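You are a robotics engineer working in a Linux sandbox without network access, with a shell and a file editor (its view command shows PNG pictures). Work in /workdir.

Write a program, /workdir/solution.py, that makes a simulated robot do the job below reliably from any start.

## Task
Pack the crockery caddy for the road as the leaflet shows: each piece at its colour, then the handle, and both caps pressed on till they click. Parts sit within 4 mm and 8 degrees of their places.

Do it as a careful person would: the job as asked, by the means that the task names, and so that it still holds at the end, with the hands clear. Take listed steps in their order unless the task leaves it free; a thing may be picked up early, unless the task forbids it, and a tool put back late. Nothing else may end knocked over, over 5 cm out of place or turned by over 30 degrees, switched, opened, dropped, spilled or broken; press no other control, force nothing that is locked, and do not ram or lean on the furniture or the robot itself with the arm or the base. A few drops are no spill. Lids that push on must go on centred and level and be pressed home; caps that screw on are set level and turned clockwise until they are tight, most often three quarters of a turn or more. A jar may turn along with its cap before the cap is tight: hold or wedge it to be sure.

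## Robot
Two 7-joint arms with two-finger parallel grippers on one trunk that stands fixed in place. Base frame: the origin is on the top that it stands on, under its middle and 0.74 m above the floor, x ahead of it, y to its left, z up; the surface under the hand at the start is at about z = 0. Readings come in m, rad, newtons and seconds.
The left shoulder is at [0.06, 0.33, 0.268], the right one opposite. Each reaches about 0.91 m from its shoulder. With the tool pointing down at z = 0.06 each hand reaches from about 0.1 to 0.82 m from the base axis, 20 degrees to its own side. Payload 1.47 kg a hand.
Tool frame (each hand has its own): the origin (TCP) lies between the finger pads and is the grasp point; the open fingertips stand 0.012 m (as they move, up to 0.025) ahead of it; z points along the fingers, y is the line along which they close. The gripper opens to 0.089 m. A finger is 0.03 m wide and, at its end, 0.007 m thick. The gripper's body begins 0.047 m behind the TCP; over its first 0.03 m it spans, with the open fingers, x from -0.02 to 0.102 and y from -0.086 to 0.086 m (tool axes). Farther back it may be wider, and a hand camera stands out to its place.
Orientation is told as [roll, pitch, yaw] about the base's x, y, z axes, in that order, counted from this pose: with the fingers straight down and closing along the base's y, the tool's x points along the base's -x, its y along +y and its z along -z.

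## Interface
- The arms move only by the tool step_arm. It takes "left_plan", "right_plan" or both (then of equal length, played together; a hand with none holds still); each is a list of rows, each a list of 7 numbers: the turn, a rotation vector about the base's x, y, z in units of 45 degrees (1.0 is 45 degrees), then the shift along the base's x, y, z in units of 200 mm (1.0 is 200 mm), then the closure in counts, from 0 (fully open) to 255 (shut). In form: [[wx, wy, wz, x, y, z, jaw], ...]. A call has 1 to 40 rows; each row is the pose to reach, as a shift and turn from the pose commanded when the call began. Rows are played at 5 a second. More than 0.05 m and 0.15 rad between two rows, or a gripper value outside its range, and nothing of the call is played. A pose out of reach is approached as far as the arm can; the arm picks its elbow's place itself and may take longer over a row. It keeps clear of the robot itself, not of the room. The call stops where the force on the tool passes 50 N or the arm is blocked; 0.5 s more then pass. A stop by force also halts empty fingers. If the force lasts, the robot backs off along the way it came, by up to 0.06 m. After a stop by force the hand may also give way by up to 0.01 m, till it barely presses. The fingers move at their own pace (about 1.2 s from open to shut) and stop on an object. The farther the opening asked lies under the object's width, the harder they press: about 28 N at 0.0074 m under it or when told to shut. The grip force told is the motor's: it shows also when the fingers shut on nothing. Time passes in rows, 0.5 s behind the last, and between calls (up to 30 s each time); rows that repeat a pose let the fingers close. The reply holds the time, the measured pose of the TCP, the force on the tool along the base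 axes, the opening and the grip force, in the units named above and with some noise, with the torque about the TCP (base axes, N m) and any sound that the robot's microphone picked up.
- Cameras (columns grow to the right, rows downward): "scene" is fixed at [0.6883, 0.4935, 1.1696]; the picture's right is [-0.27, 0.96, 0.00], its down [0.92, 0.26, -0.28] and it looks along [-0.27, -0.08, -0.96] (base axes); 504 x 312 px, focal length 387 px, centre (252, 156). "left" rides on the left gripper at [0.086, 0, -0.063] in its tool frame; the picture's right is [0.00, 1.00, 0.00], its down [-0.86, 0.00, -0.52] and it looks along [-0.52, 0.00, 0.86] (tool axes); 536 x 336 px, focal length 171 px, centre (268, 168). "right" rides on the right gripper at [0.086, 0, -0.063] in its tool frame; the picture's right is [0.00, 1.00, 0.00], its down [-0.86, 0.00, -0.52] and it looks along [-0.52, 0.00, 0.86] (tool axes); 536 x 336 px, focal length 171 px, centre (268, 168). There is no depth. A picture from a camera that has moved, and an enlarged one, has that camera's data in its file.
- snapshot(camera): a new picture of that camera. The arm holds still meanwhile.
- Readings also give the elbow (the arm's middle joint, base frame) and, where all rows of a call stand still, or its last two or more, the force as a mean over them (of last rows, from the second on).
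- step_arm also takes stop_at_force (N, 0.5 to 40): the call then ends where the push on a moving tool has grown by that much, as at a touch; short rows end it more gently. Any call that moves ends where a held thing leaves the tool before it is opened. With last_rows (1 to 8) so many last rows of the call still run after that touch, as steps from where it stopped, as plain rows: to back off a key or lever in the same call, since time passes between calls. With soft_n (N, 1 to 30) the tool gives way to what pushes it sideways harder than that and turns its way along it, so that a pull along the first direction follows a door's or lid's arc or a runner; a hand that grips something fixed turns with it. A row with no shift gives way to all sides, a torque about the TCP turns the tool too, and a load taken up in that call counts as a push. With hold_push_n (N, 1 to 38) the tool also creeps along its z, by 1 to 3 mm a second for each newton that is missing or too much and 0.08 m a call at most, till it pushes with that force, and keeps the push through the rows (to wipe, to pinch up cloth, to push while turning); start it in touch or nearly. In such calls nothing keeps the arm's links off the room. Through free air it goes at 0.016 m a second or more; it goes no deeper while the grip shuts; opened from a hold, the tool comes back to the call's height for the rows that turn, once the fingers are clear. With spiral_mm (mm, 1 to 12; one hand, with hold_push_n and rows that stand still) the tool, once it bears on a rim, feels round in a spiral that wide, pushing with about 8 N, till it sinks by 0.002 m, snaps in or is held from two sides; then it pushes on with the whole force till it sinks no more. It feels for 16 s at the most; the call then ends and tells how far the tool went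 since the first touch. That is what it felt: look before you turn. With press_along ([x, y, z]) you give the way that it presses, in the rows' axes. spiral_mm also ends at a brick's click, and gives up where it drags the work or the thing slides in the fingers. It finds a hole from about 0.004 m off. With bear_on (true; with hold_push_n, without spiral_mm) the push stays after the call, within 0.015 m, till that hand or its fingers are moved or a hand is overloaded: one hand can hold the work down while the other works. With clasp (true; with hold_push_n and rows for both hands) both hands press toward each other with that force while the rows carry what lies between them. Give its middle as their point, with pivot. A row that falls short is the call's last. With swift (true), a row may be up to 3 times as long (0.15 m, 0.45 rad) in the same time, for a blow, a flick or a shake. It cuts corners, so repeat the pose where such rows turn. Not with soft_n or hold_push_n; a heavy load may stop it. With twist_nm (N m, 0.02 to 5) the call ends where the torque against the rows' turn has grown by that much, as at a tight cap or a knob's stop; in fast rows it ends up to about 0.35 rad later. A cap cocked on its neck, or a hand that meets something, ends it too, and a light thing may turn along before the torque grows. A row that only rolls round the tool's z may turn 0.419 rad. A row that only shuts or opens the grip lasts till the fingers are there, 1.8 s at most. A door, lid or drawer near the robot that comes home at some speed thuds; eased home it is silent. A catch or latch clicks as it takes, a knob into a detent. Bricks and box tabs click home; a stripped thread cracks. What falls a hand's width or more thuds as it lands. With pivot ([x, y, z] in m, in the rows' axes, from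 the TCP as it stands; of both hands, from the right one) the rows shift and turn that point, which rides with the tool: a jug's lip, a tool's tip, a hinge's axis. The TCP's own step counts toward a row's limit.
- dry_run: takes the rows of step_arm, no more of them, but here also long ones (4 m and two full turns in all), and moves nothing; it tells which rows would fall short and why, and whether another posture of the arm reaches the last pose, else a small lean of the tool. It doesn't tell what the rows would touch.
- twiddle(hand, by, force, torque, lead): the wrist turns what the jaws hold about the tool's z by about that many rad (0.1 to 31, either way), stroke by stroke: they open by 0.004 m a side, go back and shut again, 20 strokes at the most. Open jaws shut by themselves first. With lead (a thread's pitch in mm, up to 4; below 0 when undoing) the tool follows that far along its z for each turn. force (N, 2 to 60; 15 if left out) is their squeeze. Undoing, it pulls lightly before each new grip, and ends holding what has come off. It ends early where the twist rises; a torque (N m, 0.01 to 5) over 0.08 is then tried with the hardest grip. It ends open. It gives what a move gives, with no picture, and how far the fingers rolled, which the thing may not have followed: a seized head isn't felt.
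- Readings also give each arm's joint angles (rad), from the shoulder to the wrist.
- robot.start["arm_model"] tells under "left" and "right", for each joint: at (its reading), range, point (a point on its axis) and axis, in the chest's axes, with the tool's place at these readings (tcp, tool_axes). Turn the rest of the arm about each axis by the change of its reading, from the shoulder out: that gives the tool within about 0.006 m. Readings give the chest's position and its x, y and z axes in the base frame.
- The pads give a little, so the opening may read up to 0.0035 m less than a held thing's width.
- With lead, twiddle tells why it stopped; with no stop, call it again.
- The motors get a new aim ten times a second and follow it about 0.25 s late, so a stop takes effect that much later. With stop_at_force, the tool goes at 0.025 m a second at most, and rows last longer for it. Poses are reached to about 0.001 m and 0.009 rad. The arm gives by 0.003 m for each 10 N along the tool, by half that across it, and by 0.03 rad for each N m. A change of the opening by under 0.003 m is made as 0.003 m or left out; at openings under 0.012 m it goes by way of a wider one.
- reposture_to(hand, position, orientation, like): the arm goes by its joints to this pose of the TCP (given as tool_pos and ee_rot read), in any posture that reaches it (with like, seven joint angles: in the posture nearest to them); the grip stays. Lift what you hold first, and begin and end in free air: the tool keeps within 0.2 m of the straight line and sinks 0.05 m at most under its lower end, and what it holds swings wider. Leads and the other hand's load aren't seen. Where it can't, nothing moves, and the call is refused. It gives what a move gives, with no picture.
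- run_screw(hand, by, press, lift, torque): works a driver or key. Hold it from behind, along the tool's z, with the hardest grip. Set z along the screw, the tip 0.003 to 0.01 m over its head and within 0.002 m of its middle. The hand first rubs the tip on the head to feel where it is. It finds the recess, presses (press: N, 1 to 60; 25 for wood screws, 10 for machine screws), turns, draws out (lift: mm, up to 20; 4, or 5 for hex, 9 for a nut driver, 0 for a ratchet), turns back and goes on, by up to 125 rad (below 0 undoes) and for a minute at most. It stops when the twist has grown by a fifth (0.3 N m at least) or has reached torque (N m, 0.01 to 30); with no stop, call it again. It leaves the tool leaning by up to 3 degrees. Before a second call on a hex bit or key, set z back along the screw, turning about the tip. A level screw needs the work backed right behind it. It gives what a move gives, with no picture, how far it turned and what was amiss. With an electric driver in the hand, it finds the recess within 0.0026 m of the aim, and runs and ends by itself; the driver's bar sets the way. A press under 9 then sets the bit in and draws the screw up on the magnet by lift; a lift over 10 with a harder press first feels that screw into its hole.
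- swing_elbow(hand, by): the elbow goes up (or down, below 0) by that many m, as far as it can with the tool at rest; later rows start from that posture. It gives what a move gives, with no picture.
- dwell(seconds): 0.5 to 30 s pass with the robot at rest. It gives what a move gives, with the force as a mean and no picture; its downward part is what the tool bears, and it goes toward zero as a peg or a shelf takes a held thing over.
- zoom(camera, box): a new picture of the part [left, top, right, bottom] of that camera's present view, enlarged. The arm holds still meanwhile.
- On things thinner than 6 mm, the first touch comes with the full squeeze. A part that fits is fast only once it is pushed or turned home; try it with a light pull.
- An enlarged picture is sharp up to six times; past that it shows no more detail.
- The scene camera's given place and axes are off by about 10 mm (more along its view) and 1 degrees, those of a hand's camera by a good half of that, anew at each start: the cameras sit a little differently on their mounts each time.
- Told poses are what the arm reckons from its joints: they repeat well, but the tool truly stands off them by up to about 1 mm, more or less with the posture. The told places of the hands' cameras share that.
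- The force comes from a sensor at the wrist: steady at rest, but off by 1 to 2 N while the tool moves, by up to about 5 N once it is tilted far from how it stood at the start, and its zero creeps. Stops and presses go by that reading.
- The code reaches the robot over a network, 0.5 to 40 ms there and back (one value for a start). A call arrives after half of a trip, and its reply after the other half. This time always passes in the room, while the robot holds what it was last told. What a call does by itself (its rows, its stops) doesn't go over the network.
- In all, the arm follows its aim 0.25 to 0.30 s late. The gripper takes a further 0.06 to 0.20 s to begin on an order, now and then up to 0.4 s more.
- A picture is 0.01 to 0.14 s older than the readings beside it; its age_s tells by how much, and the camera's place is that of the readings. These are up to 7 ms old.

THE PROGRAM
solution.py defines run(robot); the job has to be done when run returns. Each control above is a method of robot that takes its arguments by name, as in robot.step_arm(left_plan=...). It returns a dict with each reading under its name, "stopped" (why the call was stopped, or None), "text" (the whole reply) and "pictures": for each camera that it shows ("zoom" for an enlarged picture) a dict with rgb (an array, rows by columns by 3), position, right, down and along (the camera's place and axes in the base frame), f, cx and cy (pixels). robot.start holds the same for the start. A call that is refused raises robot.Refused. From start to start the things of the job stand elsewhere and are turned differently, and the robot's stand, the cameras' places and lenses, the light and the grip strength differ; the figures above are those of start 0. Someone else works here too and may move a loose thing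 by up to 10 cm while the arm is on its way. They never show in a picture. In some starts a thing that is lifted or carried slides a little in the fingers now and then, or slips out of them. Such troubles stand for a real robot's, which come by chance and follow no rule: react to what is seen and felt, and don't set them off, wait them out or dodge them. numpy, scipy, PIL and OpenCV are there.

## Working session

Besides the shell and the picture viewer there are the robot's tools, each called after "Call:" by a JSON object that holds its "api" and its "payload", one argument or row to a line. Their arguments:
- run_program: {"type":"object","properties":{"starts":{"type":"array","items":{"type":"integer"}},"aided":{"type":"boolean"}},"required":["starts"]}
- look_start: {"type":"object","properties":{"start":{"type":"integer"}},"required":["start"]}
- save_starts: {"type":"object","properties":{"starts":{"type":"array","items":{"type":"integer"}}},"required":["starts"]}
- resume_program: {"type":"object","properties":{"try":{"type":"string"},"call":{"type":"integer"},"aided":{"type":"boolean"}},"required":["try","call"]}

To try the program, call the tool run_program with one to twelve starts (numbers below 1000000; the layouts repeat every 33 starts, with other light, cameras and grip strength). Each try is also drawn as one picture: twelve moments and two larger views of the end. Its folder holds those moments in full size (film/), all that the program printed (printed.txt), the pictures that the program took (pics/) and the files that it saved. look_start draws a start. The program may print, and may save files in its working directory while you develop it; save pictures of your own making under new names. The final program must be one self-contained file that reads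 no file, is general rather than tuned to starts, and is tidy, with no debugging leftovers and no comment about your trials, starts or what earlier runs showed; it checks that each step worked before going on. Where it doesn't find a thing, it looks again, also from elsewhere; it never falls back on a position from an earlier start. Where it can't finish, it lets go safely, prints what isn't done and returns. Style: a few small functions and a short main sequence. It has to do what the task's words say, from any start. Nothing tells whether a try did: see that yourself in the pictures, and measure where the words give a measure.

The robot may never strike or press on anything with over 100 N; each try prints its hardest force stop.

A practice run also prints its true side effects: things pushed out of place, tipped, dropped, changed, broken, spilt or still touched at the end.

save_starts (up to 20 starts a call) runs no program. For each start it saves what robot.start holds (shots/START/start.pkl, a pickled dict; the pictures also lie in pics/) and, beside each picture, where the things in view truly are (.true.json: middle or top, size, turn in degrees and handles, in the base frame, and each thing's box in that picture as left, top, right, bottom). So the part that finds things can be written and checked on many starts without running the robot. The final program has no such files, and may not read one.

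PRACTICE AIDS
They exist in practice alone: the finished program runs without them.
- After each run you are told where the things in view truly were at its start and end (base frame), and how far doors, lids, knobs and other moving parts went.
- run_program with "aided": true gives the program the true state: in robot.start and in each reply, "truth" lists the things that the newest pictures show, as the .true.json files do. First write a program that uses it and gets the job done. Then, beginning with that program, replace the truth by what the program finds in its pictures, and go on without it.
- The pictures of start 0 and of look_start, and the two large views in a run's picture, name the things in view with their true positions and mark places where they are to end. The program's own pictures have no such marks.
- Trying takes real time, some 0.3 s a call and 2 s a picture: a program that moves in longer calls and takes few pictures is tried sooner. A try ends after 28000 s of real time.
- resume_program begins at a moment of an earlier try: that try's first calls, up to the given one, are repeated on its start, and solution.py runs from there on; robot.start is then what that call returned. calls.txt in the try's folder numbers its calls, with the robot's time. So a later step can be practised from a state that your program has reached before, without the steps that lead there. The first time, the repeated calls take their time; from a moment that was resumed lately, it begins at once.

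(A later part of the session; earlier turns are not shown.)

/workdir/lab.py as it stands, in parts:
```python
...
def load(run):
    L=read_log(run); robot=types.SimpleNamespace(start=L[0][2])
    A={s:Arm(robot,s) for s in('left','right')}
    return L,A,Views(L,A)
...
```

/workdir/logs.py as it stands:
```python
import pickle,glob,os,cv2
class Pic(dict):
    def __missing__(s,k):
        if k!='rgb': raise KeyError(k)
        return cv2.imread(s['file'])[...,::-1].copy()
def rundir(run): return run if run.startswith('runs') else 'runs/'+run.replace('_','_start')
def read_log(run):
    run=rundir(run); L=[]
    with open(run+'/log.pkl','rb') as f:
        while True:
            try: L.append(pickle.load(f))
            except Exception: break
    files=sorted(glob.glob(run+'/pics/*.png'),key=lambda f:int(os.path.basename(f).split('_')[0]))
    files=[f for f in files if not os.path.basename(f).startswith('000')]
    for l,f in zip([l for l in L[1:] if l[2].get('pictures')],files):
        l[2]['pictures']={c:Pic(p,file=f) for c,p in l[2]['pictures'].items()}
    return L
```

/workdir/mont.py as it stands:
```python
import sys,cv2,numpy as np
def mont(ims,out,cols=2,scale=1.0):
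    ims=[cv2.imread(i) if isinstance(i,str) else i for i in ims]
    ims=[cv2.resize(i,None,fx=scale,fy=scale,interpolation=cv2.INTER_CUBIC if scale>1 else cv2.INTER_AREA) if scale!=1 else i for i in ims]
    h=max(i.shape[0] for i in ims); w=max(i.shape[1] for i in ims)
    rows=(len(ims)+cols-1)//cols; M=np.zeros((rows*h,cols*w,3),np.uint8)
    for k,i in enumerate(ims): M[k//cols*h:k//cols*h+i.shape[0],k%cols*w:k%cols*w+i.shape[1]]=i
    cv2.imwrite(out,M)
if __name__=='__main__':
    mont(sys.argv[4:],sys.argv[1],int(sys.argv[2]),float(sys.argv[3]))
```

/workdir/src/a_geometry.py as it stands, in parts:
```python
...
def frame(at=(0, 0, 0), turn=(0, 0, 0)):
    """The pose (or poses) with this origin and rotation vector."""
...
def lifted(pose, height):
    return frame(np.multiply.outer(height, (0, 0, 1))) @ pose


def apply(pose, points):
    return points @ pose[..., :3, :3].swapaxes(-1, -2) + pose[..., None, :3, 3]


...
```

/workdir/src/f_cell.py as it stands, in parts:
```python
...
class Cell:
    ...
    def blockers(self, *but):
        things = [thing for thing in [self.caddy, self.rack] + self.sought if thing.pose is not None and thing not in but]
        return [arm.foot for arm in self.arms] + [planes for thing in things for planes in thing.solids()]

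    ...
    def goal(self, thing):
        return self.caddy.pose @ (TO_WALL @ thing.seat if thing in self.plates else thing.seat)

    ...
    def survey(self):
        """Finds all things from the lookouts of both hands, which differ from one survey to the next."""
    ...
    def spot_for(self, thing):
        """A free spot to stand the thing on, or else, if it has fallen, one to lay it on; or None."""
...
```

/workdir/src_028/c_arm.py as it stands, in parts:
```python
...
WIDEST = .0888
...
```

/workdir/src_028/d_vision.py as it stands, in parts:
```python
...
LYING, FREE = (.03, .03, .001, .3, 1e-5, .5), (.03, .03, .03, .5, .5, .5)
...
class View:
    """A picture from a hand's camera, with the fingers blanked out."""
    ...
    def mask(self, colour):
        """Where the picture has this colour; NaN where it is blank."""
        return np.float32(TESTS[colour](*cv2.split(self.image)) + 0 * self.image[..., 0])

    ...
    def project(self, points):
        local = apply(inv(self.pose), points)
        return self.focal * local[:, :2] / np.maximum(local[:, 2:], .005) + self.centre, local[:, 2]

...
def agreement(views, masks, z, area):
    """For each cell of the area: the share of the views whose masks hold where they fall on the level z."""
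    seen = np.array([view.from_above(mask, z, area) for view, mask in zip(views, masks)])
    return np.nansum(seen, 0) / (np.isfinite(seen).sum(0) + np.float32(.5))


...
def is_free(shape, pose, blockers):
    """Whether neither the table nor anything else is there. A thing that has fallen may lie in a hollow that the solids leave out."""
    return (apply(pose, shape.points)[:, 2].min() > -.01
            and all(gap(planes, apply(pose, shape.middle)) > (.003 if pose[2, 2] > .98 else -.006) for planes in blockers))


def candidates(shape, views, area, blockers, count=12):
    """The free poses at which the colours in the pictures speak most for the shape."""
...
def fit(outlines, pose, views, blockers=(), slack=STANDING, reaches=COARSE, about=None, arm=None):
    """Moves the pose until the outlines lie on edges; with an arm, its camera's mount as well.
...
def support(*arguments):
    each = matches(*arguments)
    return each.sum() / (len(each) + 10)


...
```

View /workdir/v/a.png

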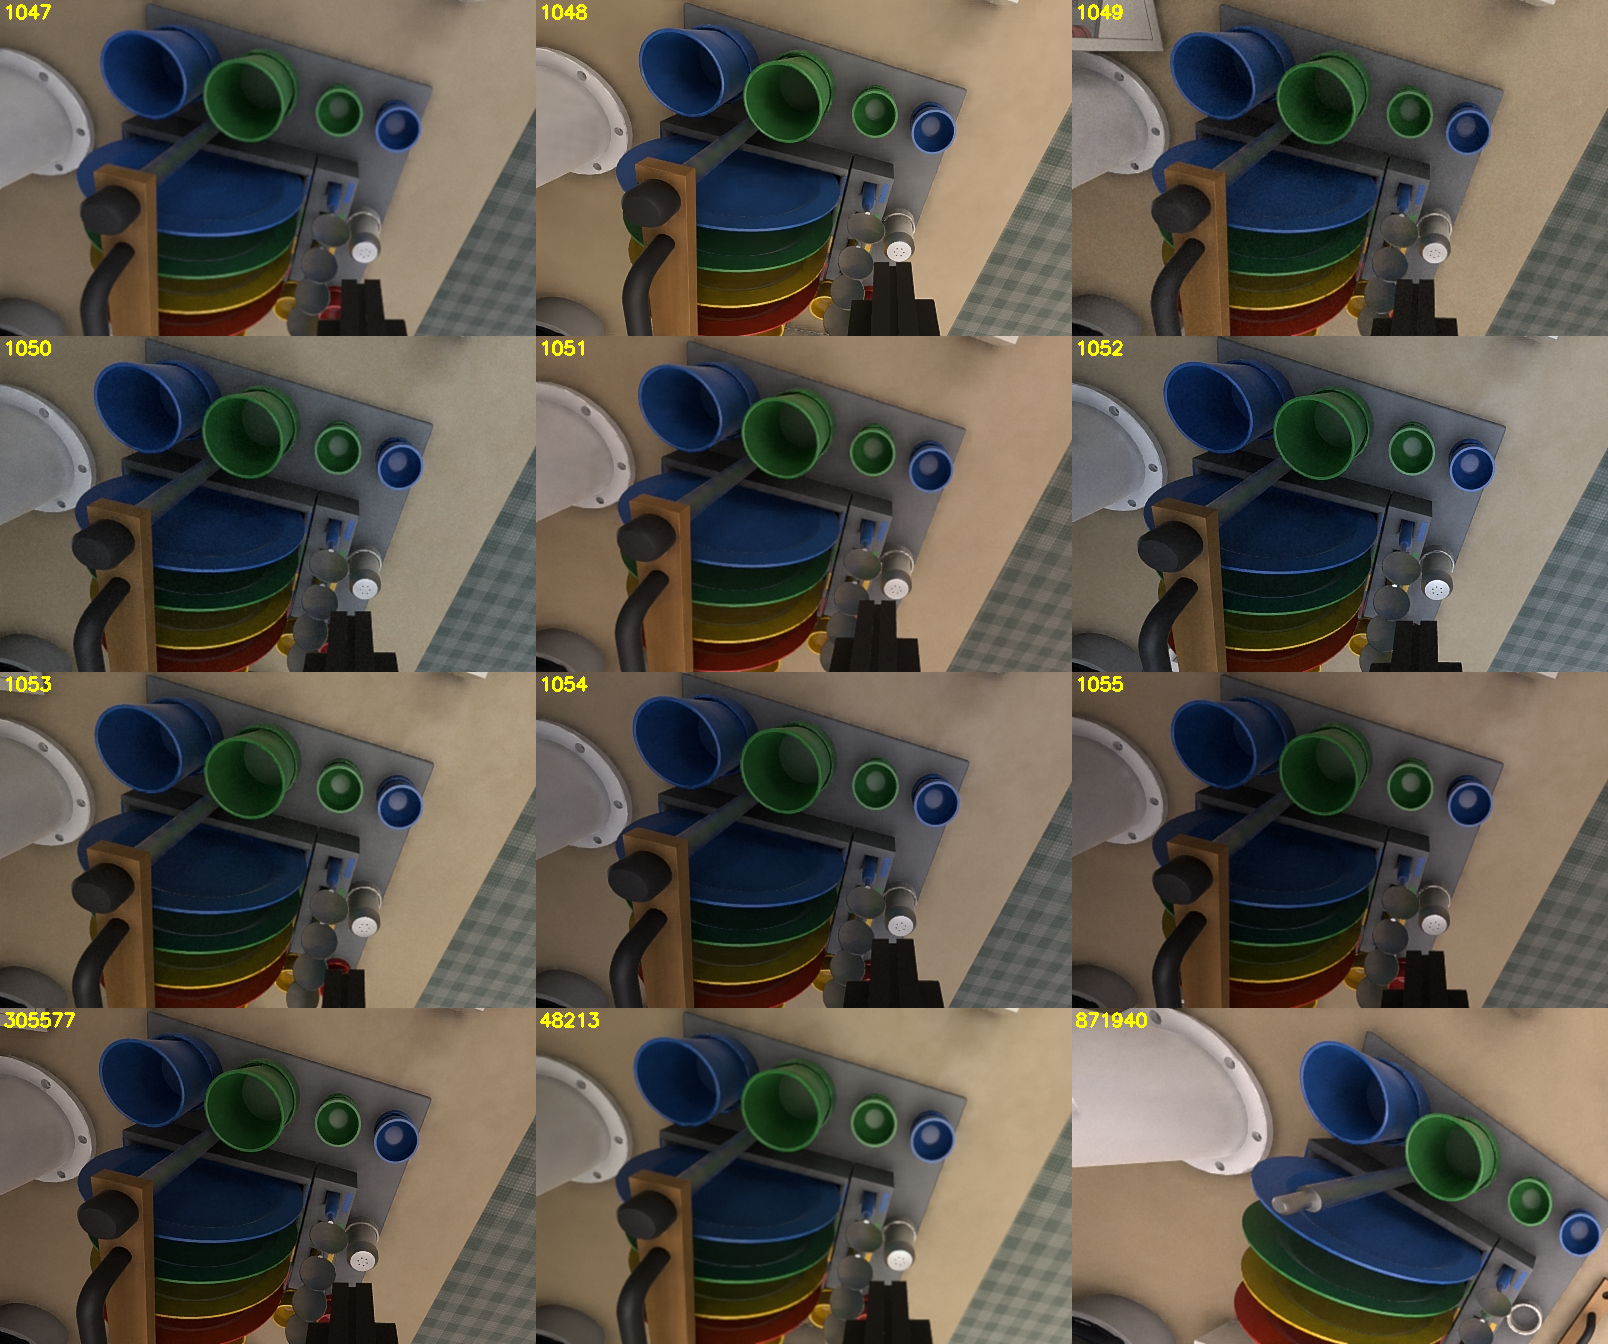

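View /workdir/runs/030_start871940/film.png

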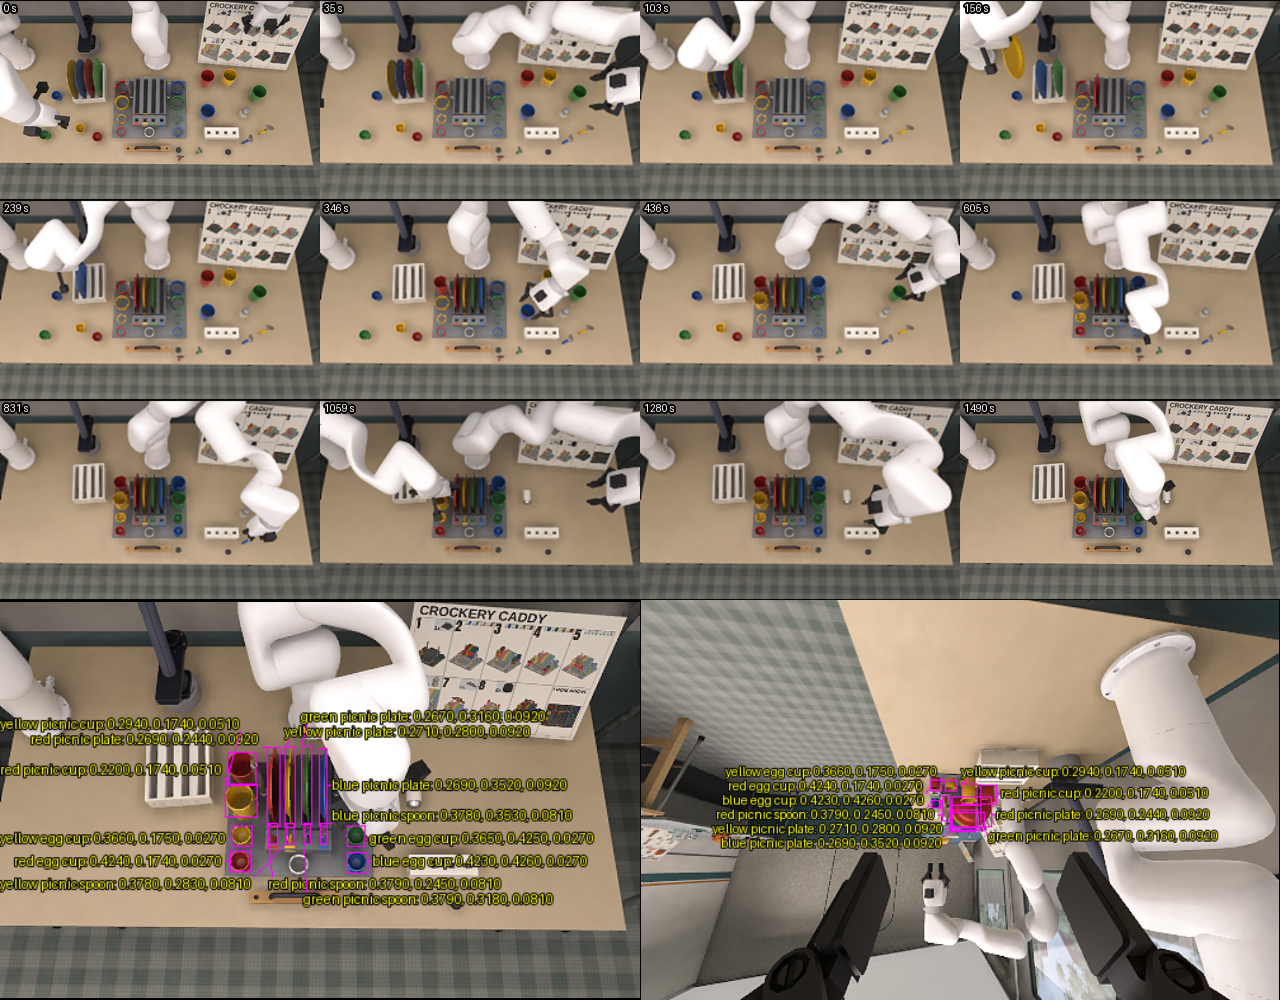

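```bash
cd /workdir; cat > t60.py <<'E'
from lab import *
S=pickle.load(open('shots/0/start.pkl','rb'))
CAM=np.eye(4); a=np.arctan2(.52,.86); CAM[:3,:3]=np.transpose([(0,1,0),(-np.cos(a),0,-np.sin(a)),(-np.sin(a),0,np.cos(a))]); CAM[:3,3]=(.086,0,-.063)
def files(d): return [f for f in sorted(glob.glob(d+'/pics/*.png'),key=lambda f:int(os.path.basename(f).split('_')[0])) if not os.path.basename(f).startswith('000')]
def surveys(d):
    fs=files(d); kinds=''.join(os.path.basename(f).split('_')[1][0] for f in fs)
    import re
    return [fs[m.start():m.end()] for m in re.finditer('(rzzz){6}(lzzz){7}',kinds)]
def views(c,fs,widths):
    out=[]
    for f in fs:
        side=os.path.basename(f).split('_')[1][:-4]
        if side!='zoom': arm=[a for a in c.arms if a.side==side][0]
        p=dict(json.load(open(f[:-4]+'.json')),rgb=cv2.imread(f)[...,::-1].copy())
        T=np.eye(4); T[:3,:3]=np.transpose([p['right'],p['down'],p['along']]); T[:3,3]=p['position']
        arm.pose,arm.width=T@inv(CAM),widths[arm.side]
        v=View(p,arm,side!='zoom'); v.rgb=p['rgb']; v.id=os.path.basename(f)[:-4]; out.append(v)
    return out
if __name__=='__main__':
    sv=surveys('runs/030_start871940'); print(len(sv),[s[0] for s in sv])
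    mont([f for f in sv[1] if 'zoom' not in f],'v/a.png',3,1)
E
OMP_NUM_THREADS=1 python t60.py
```

```text
8 ['runs/030_start871940/pics/011_right.png', 'runs/030_start871940/pics/764_right.png', 'runs/030_start871940/pics/881_right.png', 'runs/030_start871940/pics/964_right.png', 'runs/030_start871940/pics/1049_right.png', 'runs/030_start871940/pics/1132_right.png', 'runs/030_start871940/pics/1215_right.png', 'runs/030_start871940/pics/1298_right.png']
```

View /workdir/v/a.png

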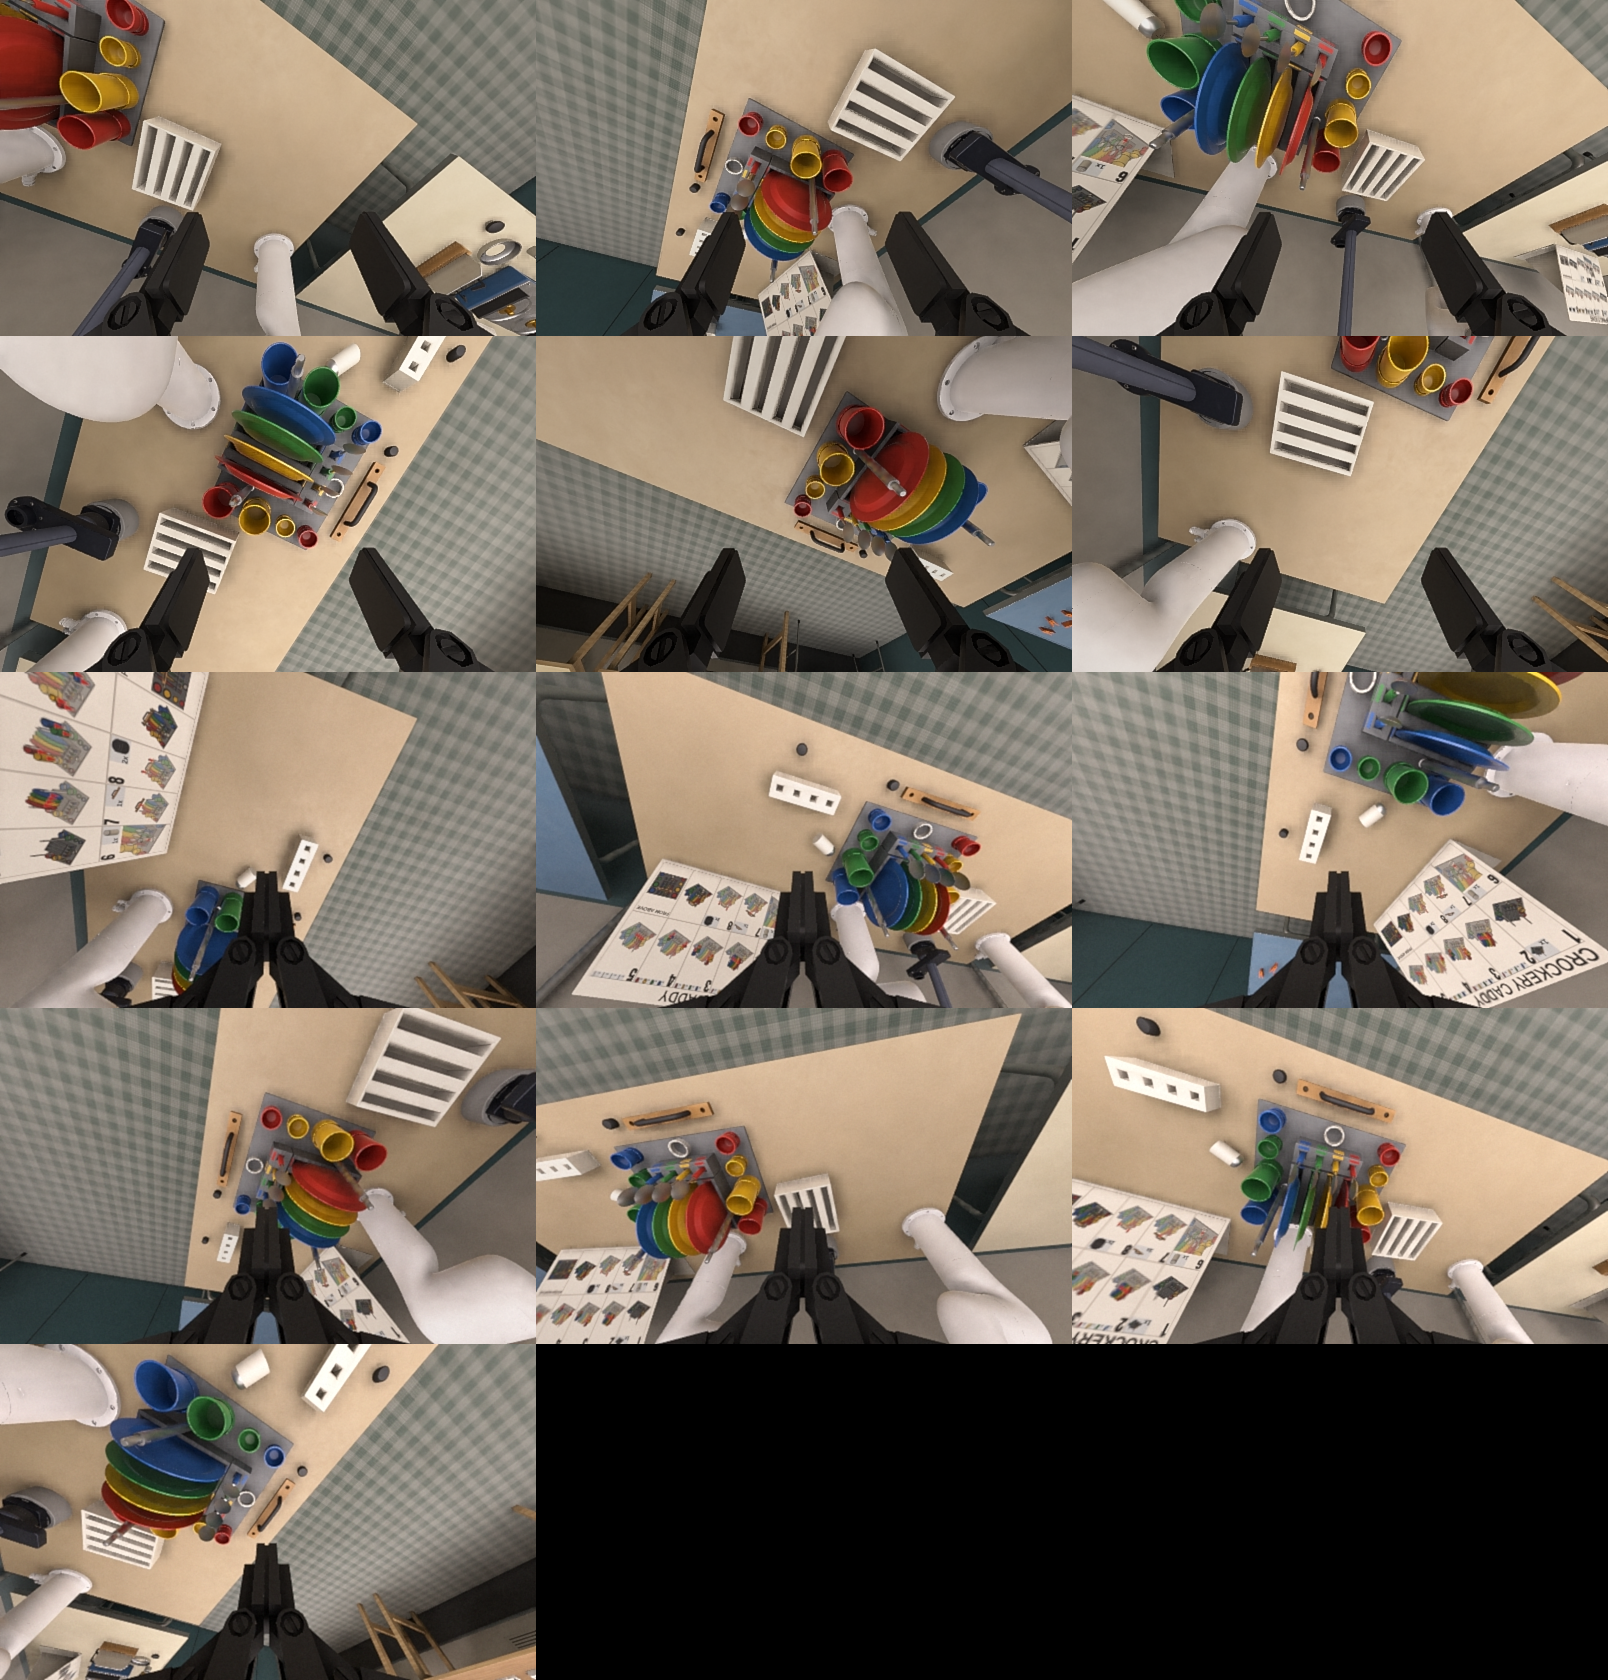

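```bash
cd /workdir; python - <<'E'
from t60 import *
fs=[f for f in files('runs/030_start871940') if 835<=int(os.path.basename(f).split('_')[0])<881]
print([os.path.basename(f) for f in fs])
sv=surveys('runs/030_start871940')
ims=[]
for f in fs+[sv[2][32],sv[2][44],sv[2][48]]:
    I=cv2.imread(f); cv2.putText(I,os.path.basename(f),(3,18),0,.6,(0,255,255),2); ims.append(I)
mont(ims,'v/a.png',4,.8)
E
```

```text
['835_zoom.png', '836_zoom.png', '837_zoom.png', '840_left.png', '841_zoom.png', '842_zoom.png', '843_zoom.png', '847_left.png', '848_zoom.png', '849_zoom.png', '850_zoom.png', '852_left.png', '853_zoom.png', '857_left.png', '858_zoom.png', '864_left.png', '865_zoom.png', '866_zoom.png', '868_left.png', '869_zoom.png']
```

View /workdir/v/a.png

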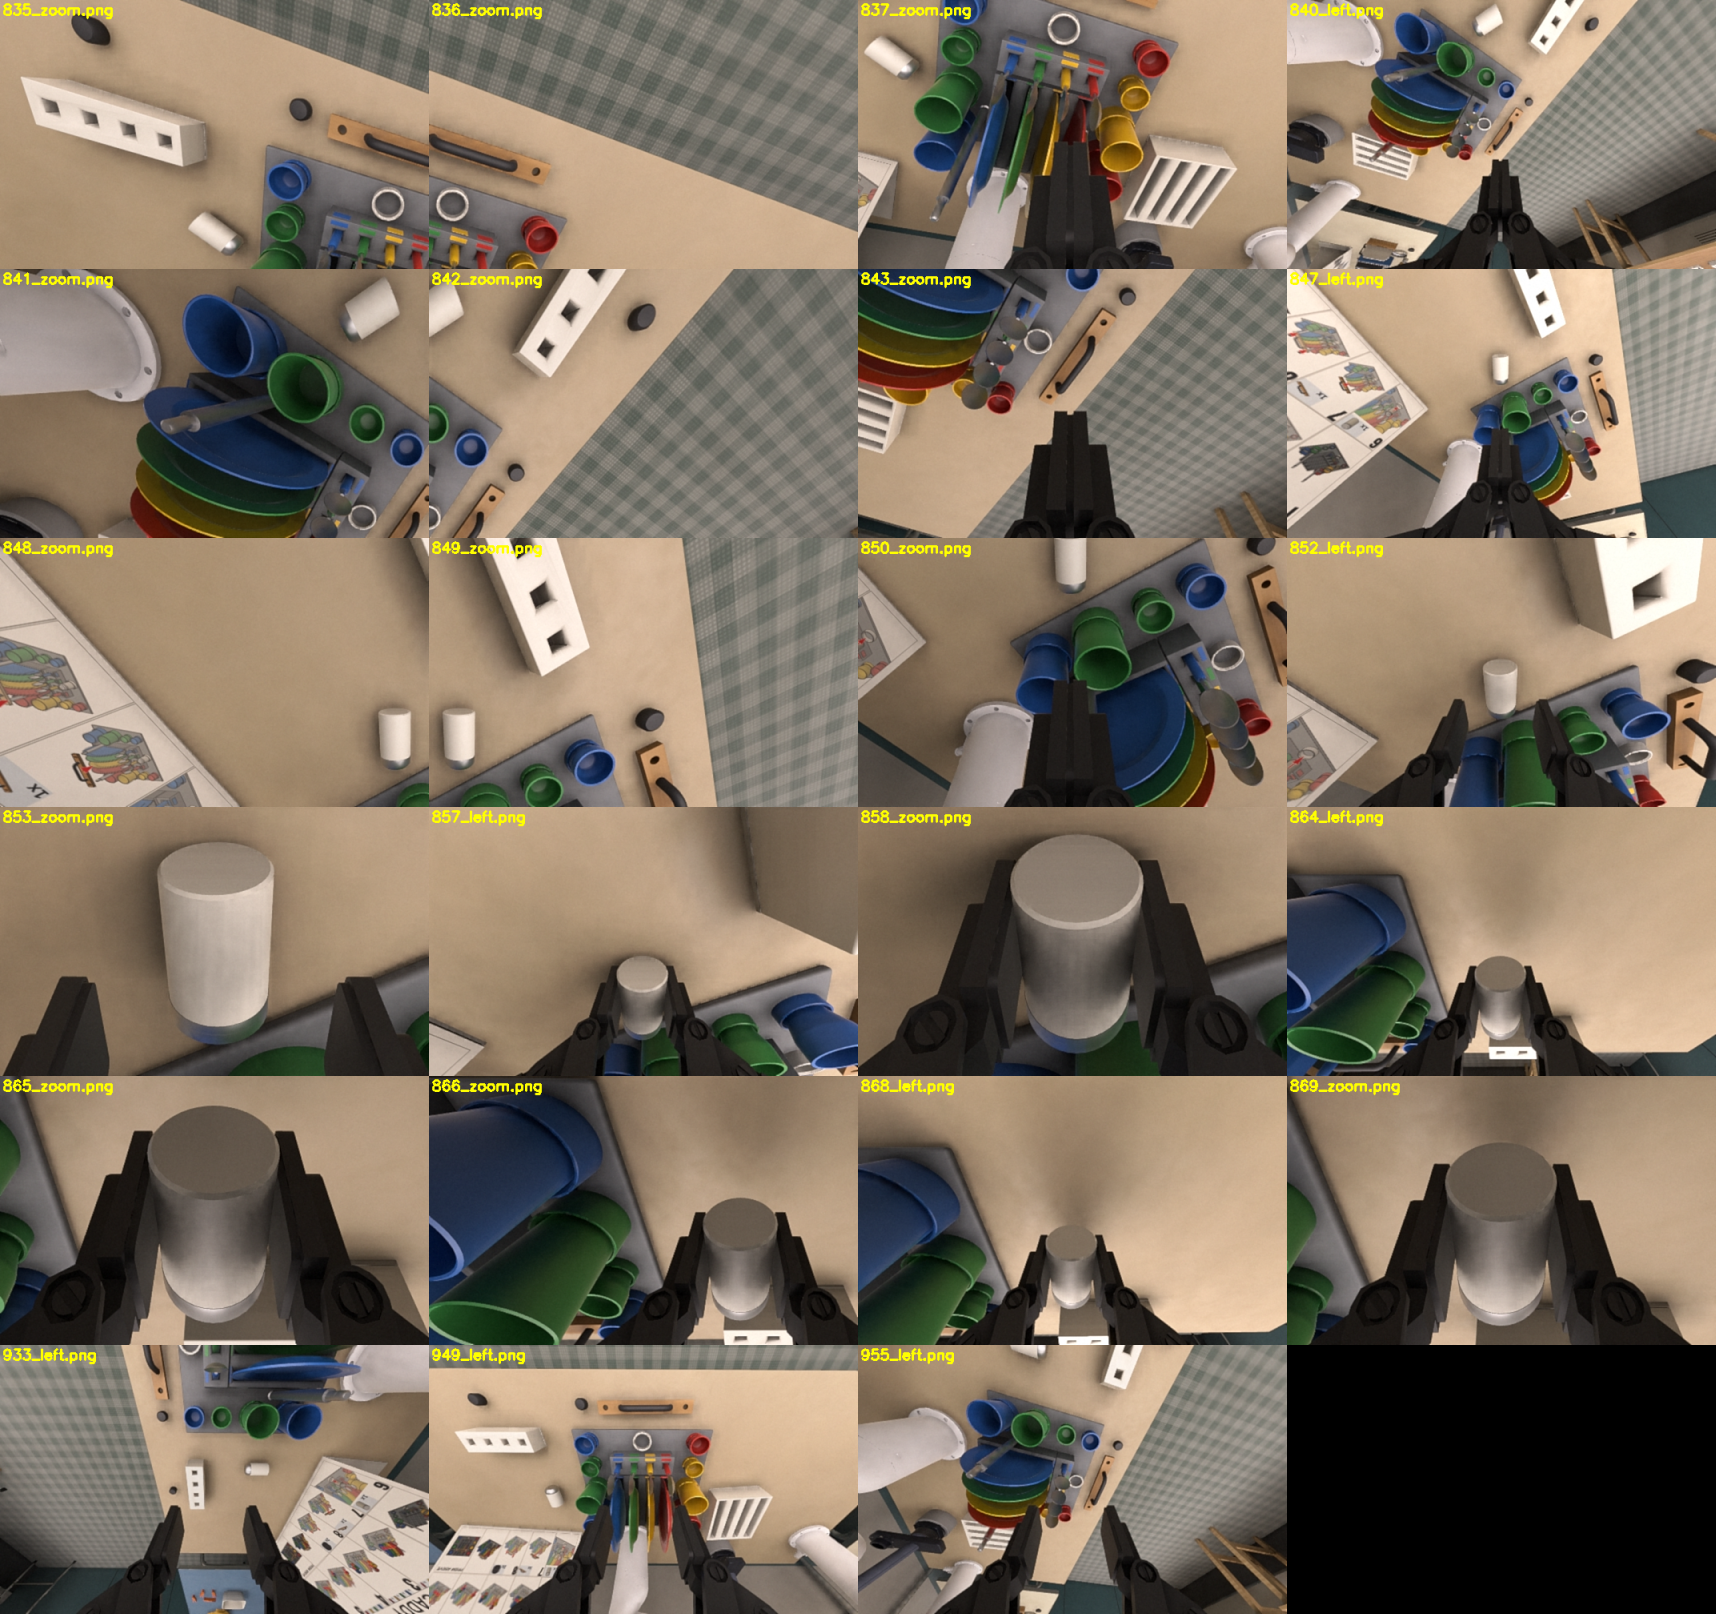

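```bash
cd /workdir; cat > t61.py <<'E'
from t60 import *
import lab
d='runs/030_start871940'; sv=surveys(d)
class Off(Cell):
    def tour(s,arm,lookouts,*a,**k): return [v for v in views(s,s.fs,s.widths) if v.arm is arm]
def setup():
    c=Off(types.SimpleNamespace(start=S)); c.fs=sv[0]; c.widths=dict(left=WIDEST,right=WIDEST)
    n=lab.note; lab.note=lambda *a:None; c.survey(); lab.note=n
    for t in c.parts[:16]: t.pose,t.packed=c.goal(t),True
    return c
if __name__=='__main__':
    c=setup(); print(c.table)
    c.salt.pose=None; c.salt.troubles=1
    for k in range(1,5):
        c.fs=sv[k]; c.widths=dict(left=.0005 if k==1 else .049,right=WIDEST)
        c.survey(); p=c.salt.pose
        print(k,None if p is None else (p[:3,3],p[:3,2]),flush=True)
        if p is not None:
            t0=time.time(); s=c.spot_for(c.salt); print('  spot',None if s is None else (s[:3,3],s[:3,2]),time.time()-t0)
        if k==1: c.salt.pose=None
E
OMP_NUM_THREADS=1 python t61.py | grep -v "there .* plate\|there .*cap\|there leaf\|there spoon\|there hand"
```

```text
[-0.1   -0.403  0.56   1.004]
  fallen salt pot 0.2687 0.5079 [[-0.5182 -0.8553  0.    ]
 [ 0.3268  0.5446  0.017 ]]
  fallen salt pot 0.5079 0.5337 [[-0.5165 -0.8563  0.    ]
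 [ 0.3267  0.5445  0.017 ]]
  search salt pot [0.3268 0.5446 0.017 ] 0.5079
1 (array([0.3268, 0.5446, 0.017 ]), array([-0.5182, -0.8553,  0.    ]))
  spot (array([0.2325, 0.557 , 0.017 ]), array([1., 0., 0.])) 4.88422155380249
  fallen salt pot 0.2306 0.2762 [[0.4564 0.8898 0.    ]
 [0.3931 0.607  0.017 ]]
  fallen salt pot 0.2306 0.343 [[-0.2709  0.9486  0.1638]
 [ 0.4383  0.5961  0.0379]]
  search salt pot [0.4383 0.5961 0.0379] 0.343
2 (array([0.4383, 0.5961, 0.0379]), array([-0.2709,  0.9486,  0.1638]))
  spot None 9.433887243270874
  there salt pot [-0.3388  2.8276  0.0001] 0.3376
3 (array([0.4379, 0.5989, 0.0379]), array([-0.2644,  0.9504,  0.1638]))
  spot None 8.707757949829102
  there salt pot [-3.8453 -2.0217 -0.    ] 0.3134
4 (array([0.4341, 0.5969, 0.0379]), array([-0.187 ,  0.9686,  0.1638]))
  spot None 9.522479772567749
```

```bash
cd /workdir; cat > t62.py <<'E'
from t61 import *
c=setup(); c.salt.pose=None
for k in (1,2,3):
    V=views(c,sv[k],dict(left=.0005 if k==1 else .049,right=WIDEST)); wide=[v for v in V if v.wide]; sh=c.salt.shape; B=c.blockers()
    rests=np.vstack([lifted(sh.falls,h) for h in (0,.015,.03,.05,.09)])
    core=sh.marks[0][0].mean(0,keepdims=True)
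    print(k,'all',np.array([apply(p,sh.middle)[0] for p in candidates(replace(sh,rests=rests),wide,c.table,B,20)]).round(3).tolist())
    print(k,'flat',np.array([apply(p,sh.middle)[0] for p in candidates(replace(sh,rests=sh.falls),wide,c.table,B,20)]).round(3).tolist())
    if k>1:
        p=frame((.26,.557,0))@sh.falls[0]
        p=max((fit(sh.outlines,frame((.26,.557,0))@f,wide,B,LYING) for f in sh.falls),key=lambda p:support(sh.outlines,p,wide,B))
        print('true',p[:3,3],p[:3,2],support(sh.outlines,p,wide,B),is_free(sh,p,B))
    if k==2:
        ims=[]
        for col in ('grey','white','paper','table'):
            A=agreement(wide,[v.mask(col) for v in wide],.02,c.table); I=cv2.cvtColor((A*255).astype(np.uint8),cv2.COLOR_GRAY2BGR); cv2.putText(I,col,(3,15),0,.5,(0,255,255)); ims.append(I)
        mont(ims,'v/a.png',2,1.6)
        for v in wide:
            uv,dd=v.project(apply(p,np.array([[0,0,.02],[0,0,.035],[0,0,.056]])))
            if (uv>0).all() and (uv<v.size-1).all(): print(v.id,[v.image[int(y),int(x)].round().tolist() for x,y in uv])
E
OMP_NUM_THREADS=1 python t62.py
```

```text
1 all [[0.044, -0.001, 0.032], [0.313, 0.533, 0.017], [0.307, 0.515, 0.017], [0.392, 0.986, 0.047], [0.034, -0.022, 0.032], [0.034, 0.041, 0.032], [0.041, 0.02, 0.032], [0.44, 0.648, 0.047], [0.005, 0.038, 0.032], [0.44, 0.551, 0.047], [0.056, 0.05, 0.047], [0.327, 0.515, 0.017], [0.443, 0.665, 0.047], [0.333, 0.536, 0.032], [0.365, 0.986, 0.047], [0.416, 0.53, 0.047], [0.024, -0.043, 0.032], [0.064, 0.002, 0.047], [0.023, -0.001, 0.017], [0.434, 0.218, 0.032]]
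1 flat [[0.313, 0.533, 0.017], [0.307, 0.515, 0.017], [0.029, -0.001, 0.017], [0.032, -0.022, 0.017], [-0.01, 0.035, 0.017], [0.327, 0.515, 0.017], [0.038, 0.023, 0.017], [0.021, -0.043, 0.017], [0.431, 0.221, 0.017], [0.012, 0.05, 0.017], [0.113, 0.899, 0.017], [0.333, 0.554, 0.017], [0.422, 0.462, 0.017], [0.002, -0.045, 0.017], [-0.013, 0.054, 0.017], [0.011, 0.03, 0.017], [0.431, 0.146, 0.017], [-0.025, 0.539, 0.017], [0.437, 0.38, 0.017], [0.419, 0.682, 0.017]]
2 all [[-0.004, 0.038, 0.032], [0.433, 0.659, 0.047], [0.433, 0.557, 0.047], [0.44, 0.642, 0.047], [0.017, 0.039, 0.032], [0.416, 0.645, 0.047], [0.248, 0.557, 0.017], [0.4, 0.212, 0.032], [0.053, -0.001, 0.047], [-0.025, 0.024, 0.017], [0.021, 0.059, 0.032], [0.491, 0.971, 0.047], [0.422, 0.536, 0.067], [0.515, 0.971, 0.047], [0.043, 0.038, 0.047], [0.38, 0.951, 0.047], [0.422, 0.682, 0.032], [0.125, -0.061, 0.047], [0.422, 0.968, 0.047], [0.44, 0.576, 0.047]]
2 flat [[-0.022, 0.027, 0.017], [0.248, 0.557, 0.017], [0.008, 0.039, 0.017], [0.113, 0.899, 0.017], [0.266, 0.563, 0.017], [0.434, 0.212, 0.017], [0.113, 0.923, 0.017], [0.062, -0.269, 0.017], [-0.013, 0.045, 0.017], [0.5, 0.458, 0.017], [0.406, 0.209, 0.017], [0.053, -0.241, 0.017], [0.437, 0.389, 0.017], [0.5, 0.398, 0.017], [0.124, -0.328, 0.017], [0.473, 0.412, 0.017], [0.424, 0.698, 0.017], [0.434, 0.146, 0.017], [0.431, 0.23, 0.017], [0.473, 0.442, 0.017]]
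true [0.2333 0.559  0.0165] [ 0.9998 -0.0176 -0.0006] 0.5901094129681709 True
888_right [[60.0, 89.0, 28.0], [55.0, 92.0, 33.0], [57.0, 99.0, 38.0]]
895_right [[232.0, 215.0, 190.0], [241.0, 225.0, 198.0], [173.0, 156.0, 135.0]]
907_right [[27.0, 61.0, 100.0], [25.0, 56.0, 92.0], [23.0, 55.0, 91.0]]
921_left [[272.0, 255.0, 226.0], [273.0, 255.0, 228.0], [279.0, 268.0, 251.0]]
927_left [[260.0, 243.0, 217.0], [214.0, 200.0, 180.0], [140.0, 122.0, 100.0]]
933_left [[242.0, 227.0, 203.0], [242.0, 227.0, 203.0], [220.0, 208.0, 192.0]]
938_left [[nan, nan, nan], [nan, nan, nan], [nan, nan, nan]]
944_left [[24.0, 60.0, 98.0], [76.0, 118.0, 106.0], [165.0, 154.0, 140.0]]
949_left [[254.0, 237.0, 211.0], [222.0, 208.0, 187.0], [153.0, 134.0, 111.0]]
3 all [[0.023, 0.033, 0.032], [0.05, -0.016, 0.032], [0.043, 0.044, 0.047], [-0.01, 0.035, 0.017], [0.024, -0.025, 0.017], [0.275, 0.554, 0.032], [0.44, 0.548, 0.047], [0.029, -0.001, 0.017], [0.021, 0.059, 0.032], [0.002, -0.045, 0.017], [0.05, 0.017, 0.032], [0.254, 0.56, 0.017], [0.44, 0.648, 0.047], [0.365, 0.995, 0.047], [0.431, 0.227, 0.017], [0.021, -0.046, 0.017], [0.443, 0.665, 0.047], [0.062, 0.047, 0.047], [0.44, 0.574, 0.047], [0.386, 0.986, 0.047]]
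3 flat [[-0.01, 0.035, 0.017], [0.011, 0.033, 0.017], [0.024, -0.025, 0.017], [0.029, -0.001, 0.017], [0.266, 0.566, 0.017], [0.012, 0.053, 0.017], [0.002, -0.045, 0.017], [0.029, 0.023, 0.017], [0.431, 0.227, 0.017], [0.251, 0.56, 0.017], [0.021, -0.046, 0.017], [0.044, -0.022, 0.017], [0.032, 0.044, 0.017], [0.104, 0.91, 0.017], [-0.013, 0.054, 0.017], [0.413, 0.548, 0.017], [0.437, 0.386, 0.017], [0.392, 0.14, 0.017], [0.422, 0.456, 0.017], [0.392, 0.443, 0.017]]
true [0.2323 0.5588 0.0161] [ 0.9999 -0.0123 -0.0012] 0.5750537073614883 True
```

View /workdir/v/a.png

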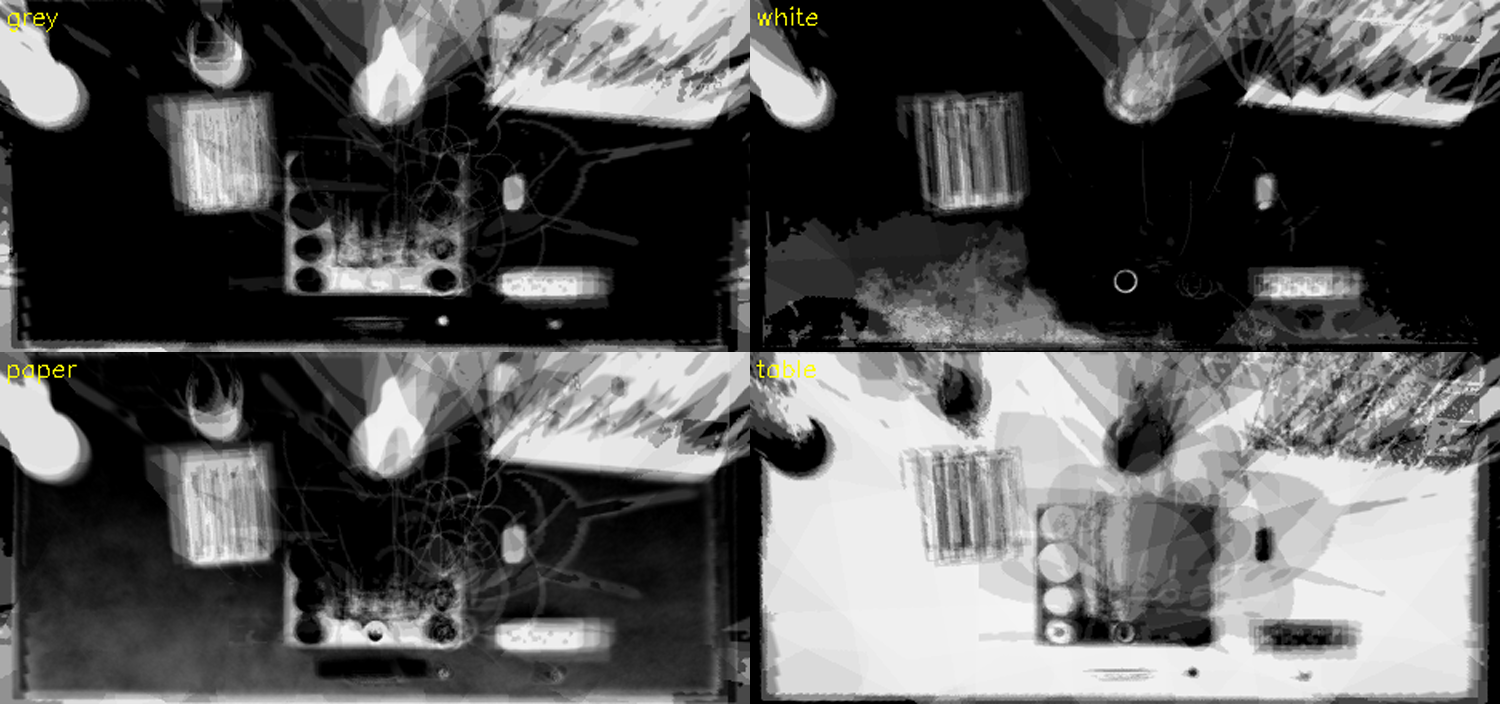

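```bash
cd /workdir; cat falls.py | head -50; grep -l search_fallen *.py; grep -H "fallen" runs/0*/notes.txt | awk -F: '{print $1}' | uniq -c | tr '\n' ' '
```

```text
"""Worlds with one fallen thing each, from the test drops."""
from worlds import *
import re
def fallen(runs='021'):
    out=[]
    for d in sorted(glob.glob(f'runs/{runs}_start*')):
        N=open(d+'/notes.txt').read().split('\n'); W,T,S=pickle.load(open(f'v/first_{os.path.basename(d)}.pkl','rb'))
        for k,l in enumerate(N):
            m=re.match(r' *(\d+) DROP (.*?) \[',l)
            if not m: continue
            n=m[2]; s=[x for x in N[k:k+45] if '  search '+n in x]
            if not s or 'None' in s[0] or float(s[0].split()[-1])<.34: continue
            p=np.array(re.search(r'\[(.*?)\]',s[0])[1].split(),float)
            for x in N[k:k+45]:
                if '  fallen '+n in x and '[' in x:
                    v=np.array(re.search(r'\[(.*?)\]',x)[1].split(),float)
                    if abs(v).max()<1.01 and norm(v[3:]-p)<.002:
                        z=v[:3]/norm(v[:3]); pose=frame(p)@spin('z',np.arctan2(z[1],z[0]))@spin('y',np.arccos(z[2]))
                        if z[2]<.98: out.append((d[-2:],n,pose,W,T))
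                        break
    return out
def setup(cls,name,pose,W,T):
    c=cls(types.SimpleNamespace(start=pickle.load(open('shots/0/start.pkl','rb')))); c.table=T
    for a in c.arms: a.joints=a.parked
    for t in [c.caddy,c.rack]+c.sought: t.pose=W[t.name]
    for t in c.parts:
        if t.name==name: t.pose=lifted(pose,max(0,-apply(pose,t.shape.points)[:,2].min())); return c,t
        t.pose,t.packed=c.goal(t),True
if __name__=='__main__':
    ims=[]
    for k,(run,n,pose,W,T) in enumerate(fallen()):
        c,t=setup(Cell,n,pose,W,T); I=plot(c,f'{k} {run} {n} {np.degrees(np.arccos(pose[2,2])):.0f}')
        p=apply(pose,t.shape.middle)[0]; x,y=int((p[1]+.3)*620),int((p[0]+.12)*620); J=np.pad(I,((120,120),(120,120),(0,0)),constant_values=235)[y+20:y+220,x+20:x+220].copy()
        cv2.putText(J,f'{k} {n} {np.degrees(np.arccos(pose[2,2])):.0f}',(3,14),0,.5,(0,0,0)); cv2.putText(J,'%.2f %.2f %.3f'%tuple(p),(3,195),0,.45,(0,0,0)); cv2.rectangle(J,(0,0),(199,199),(0,0,0)); ims.append(J)
    mont(ims,'v/a.png',7,1)
bench.py
solution.py
t33.py
t35.py
t39.py
t48.py
t49.py
     22 runs/021_start67/notes.txt      36 runs/021_start68/notes.txt      22 runs/021_start69/notes.txt      56 runs/021_start71/notes.txt      26 runs/021_start73/notes.txt      14 runs/021_start76/notes.txt       7 runs/022_start100/notes.txt      16 runs/022_start104/notes.txt      14 runs/022_start105/notes.txt       4 runs/022_start107/notes.txt      12 runs/022_start109/notes.txt       6 runs/022_start111/notes.txt       2 runs/022_start113/notes.txt      11 runs/022_start116/notes.txt      20 runs/023_start132/notes.txt      52 runs/023_start134/notes.txt      18 runs/023_start135/notes.txt      16 runs/023_start136/notes.txt       4 runs/023_start139/notes.txt      20 runs/023_start141/notes.txt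      40 runs/023_start143/notes.txt       2 runs/023_start147/notes.txt      14 runs/023_start150/notes.txt      24 runs/023_start151/notes.txt       6 runs/024_start165/notes.txt       2 runs/024_start169/notes.txt      10 runs/024_start175/notes.txt      10 runs/025_start199/notes.txt       2 runs/025_start201/notes.txt       6 runs/025_start202/notes.txt      12 runs/025_start205/notes.txt       8 runs/025_start209/notes.txt      10 runs/025_start210/notes.txt       2 runs/025_start212/notes.txt       2 runs/025_start216/notes.txt       8 runs/026_start26/notes.txt       4 runs/027_start205/notes.txt       2 runs/027_start28/notes.txt 
```

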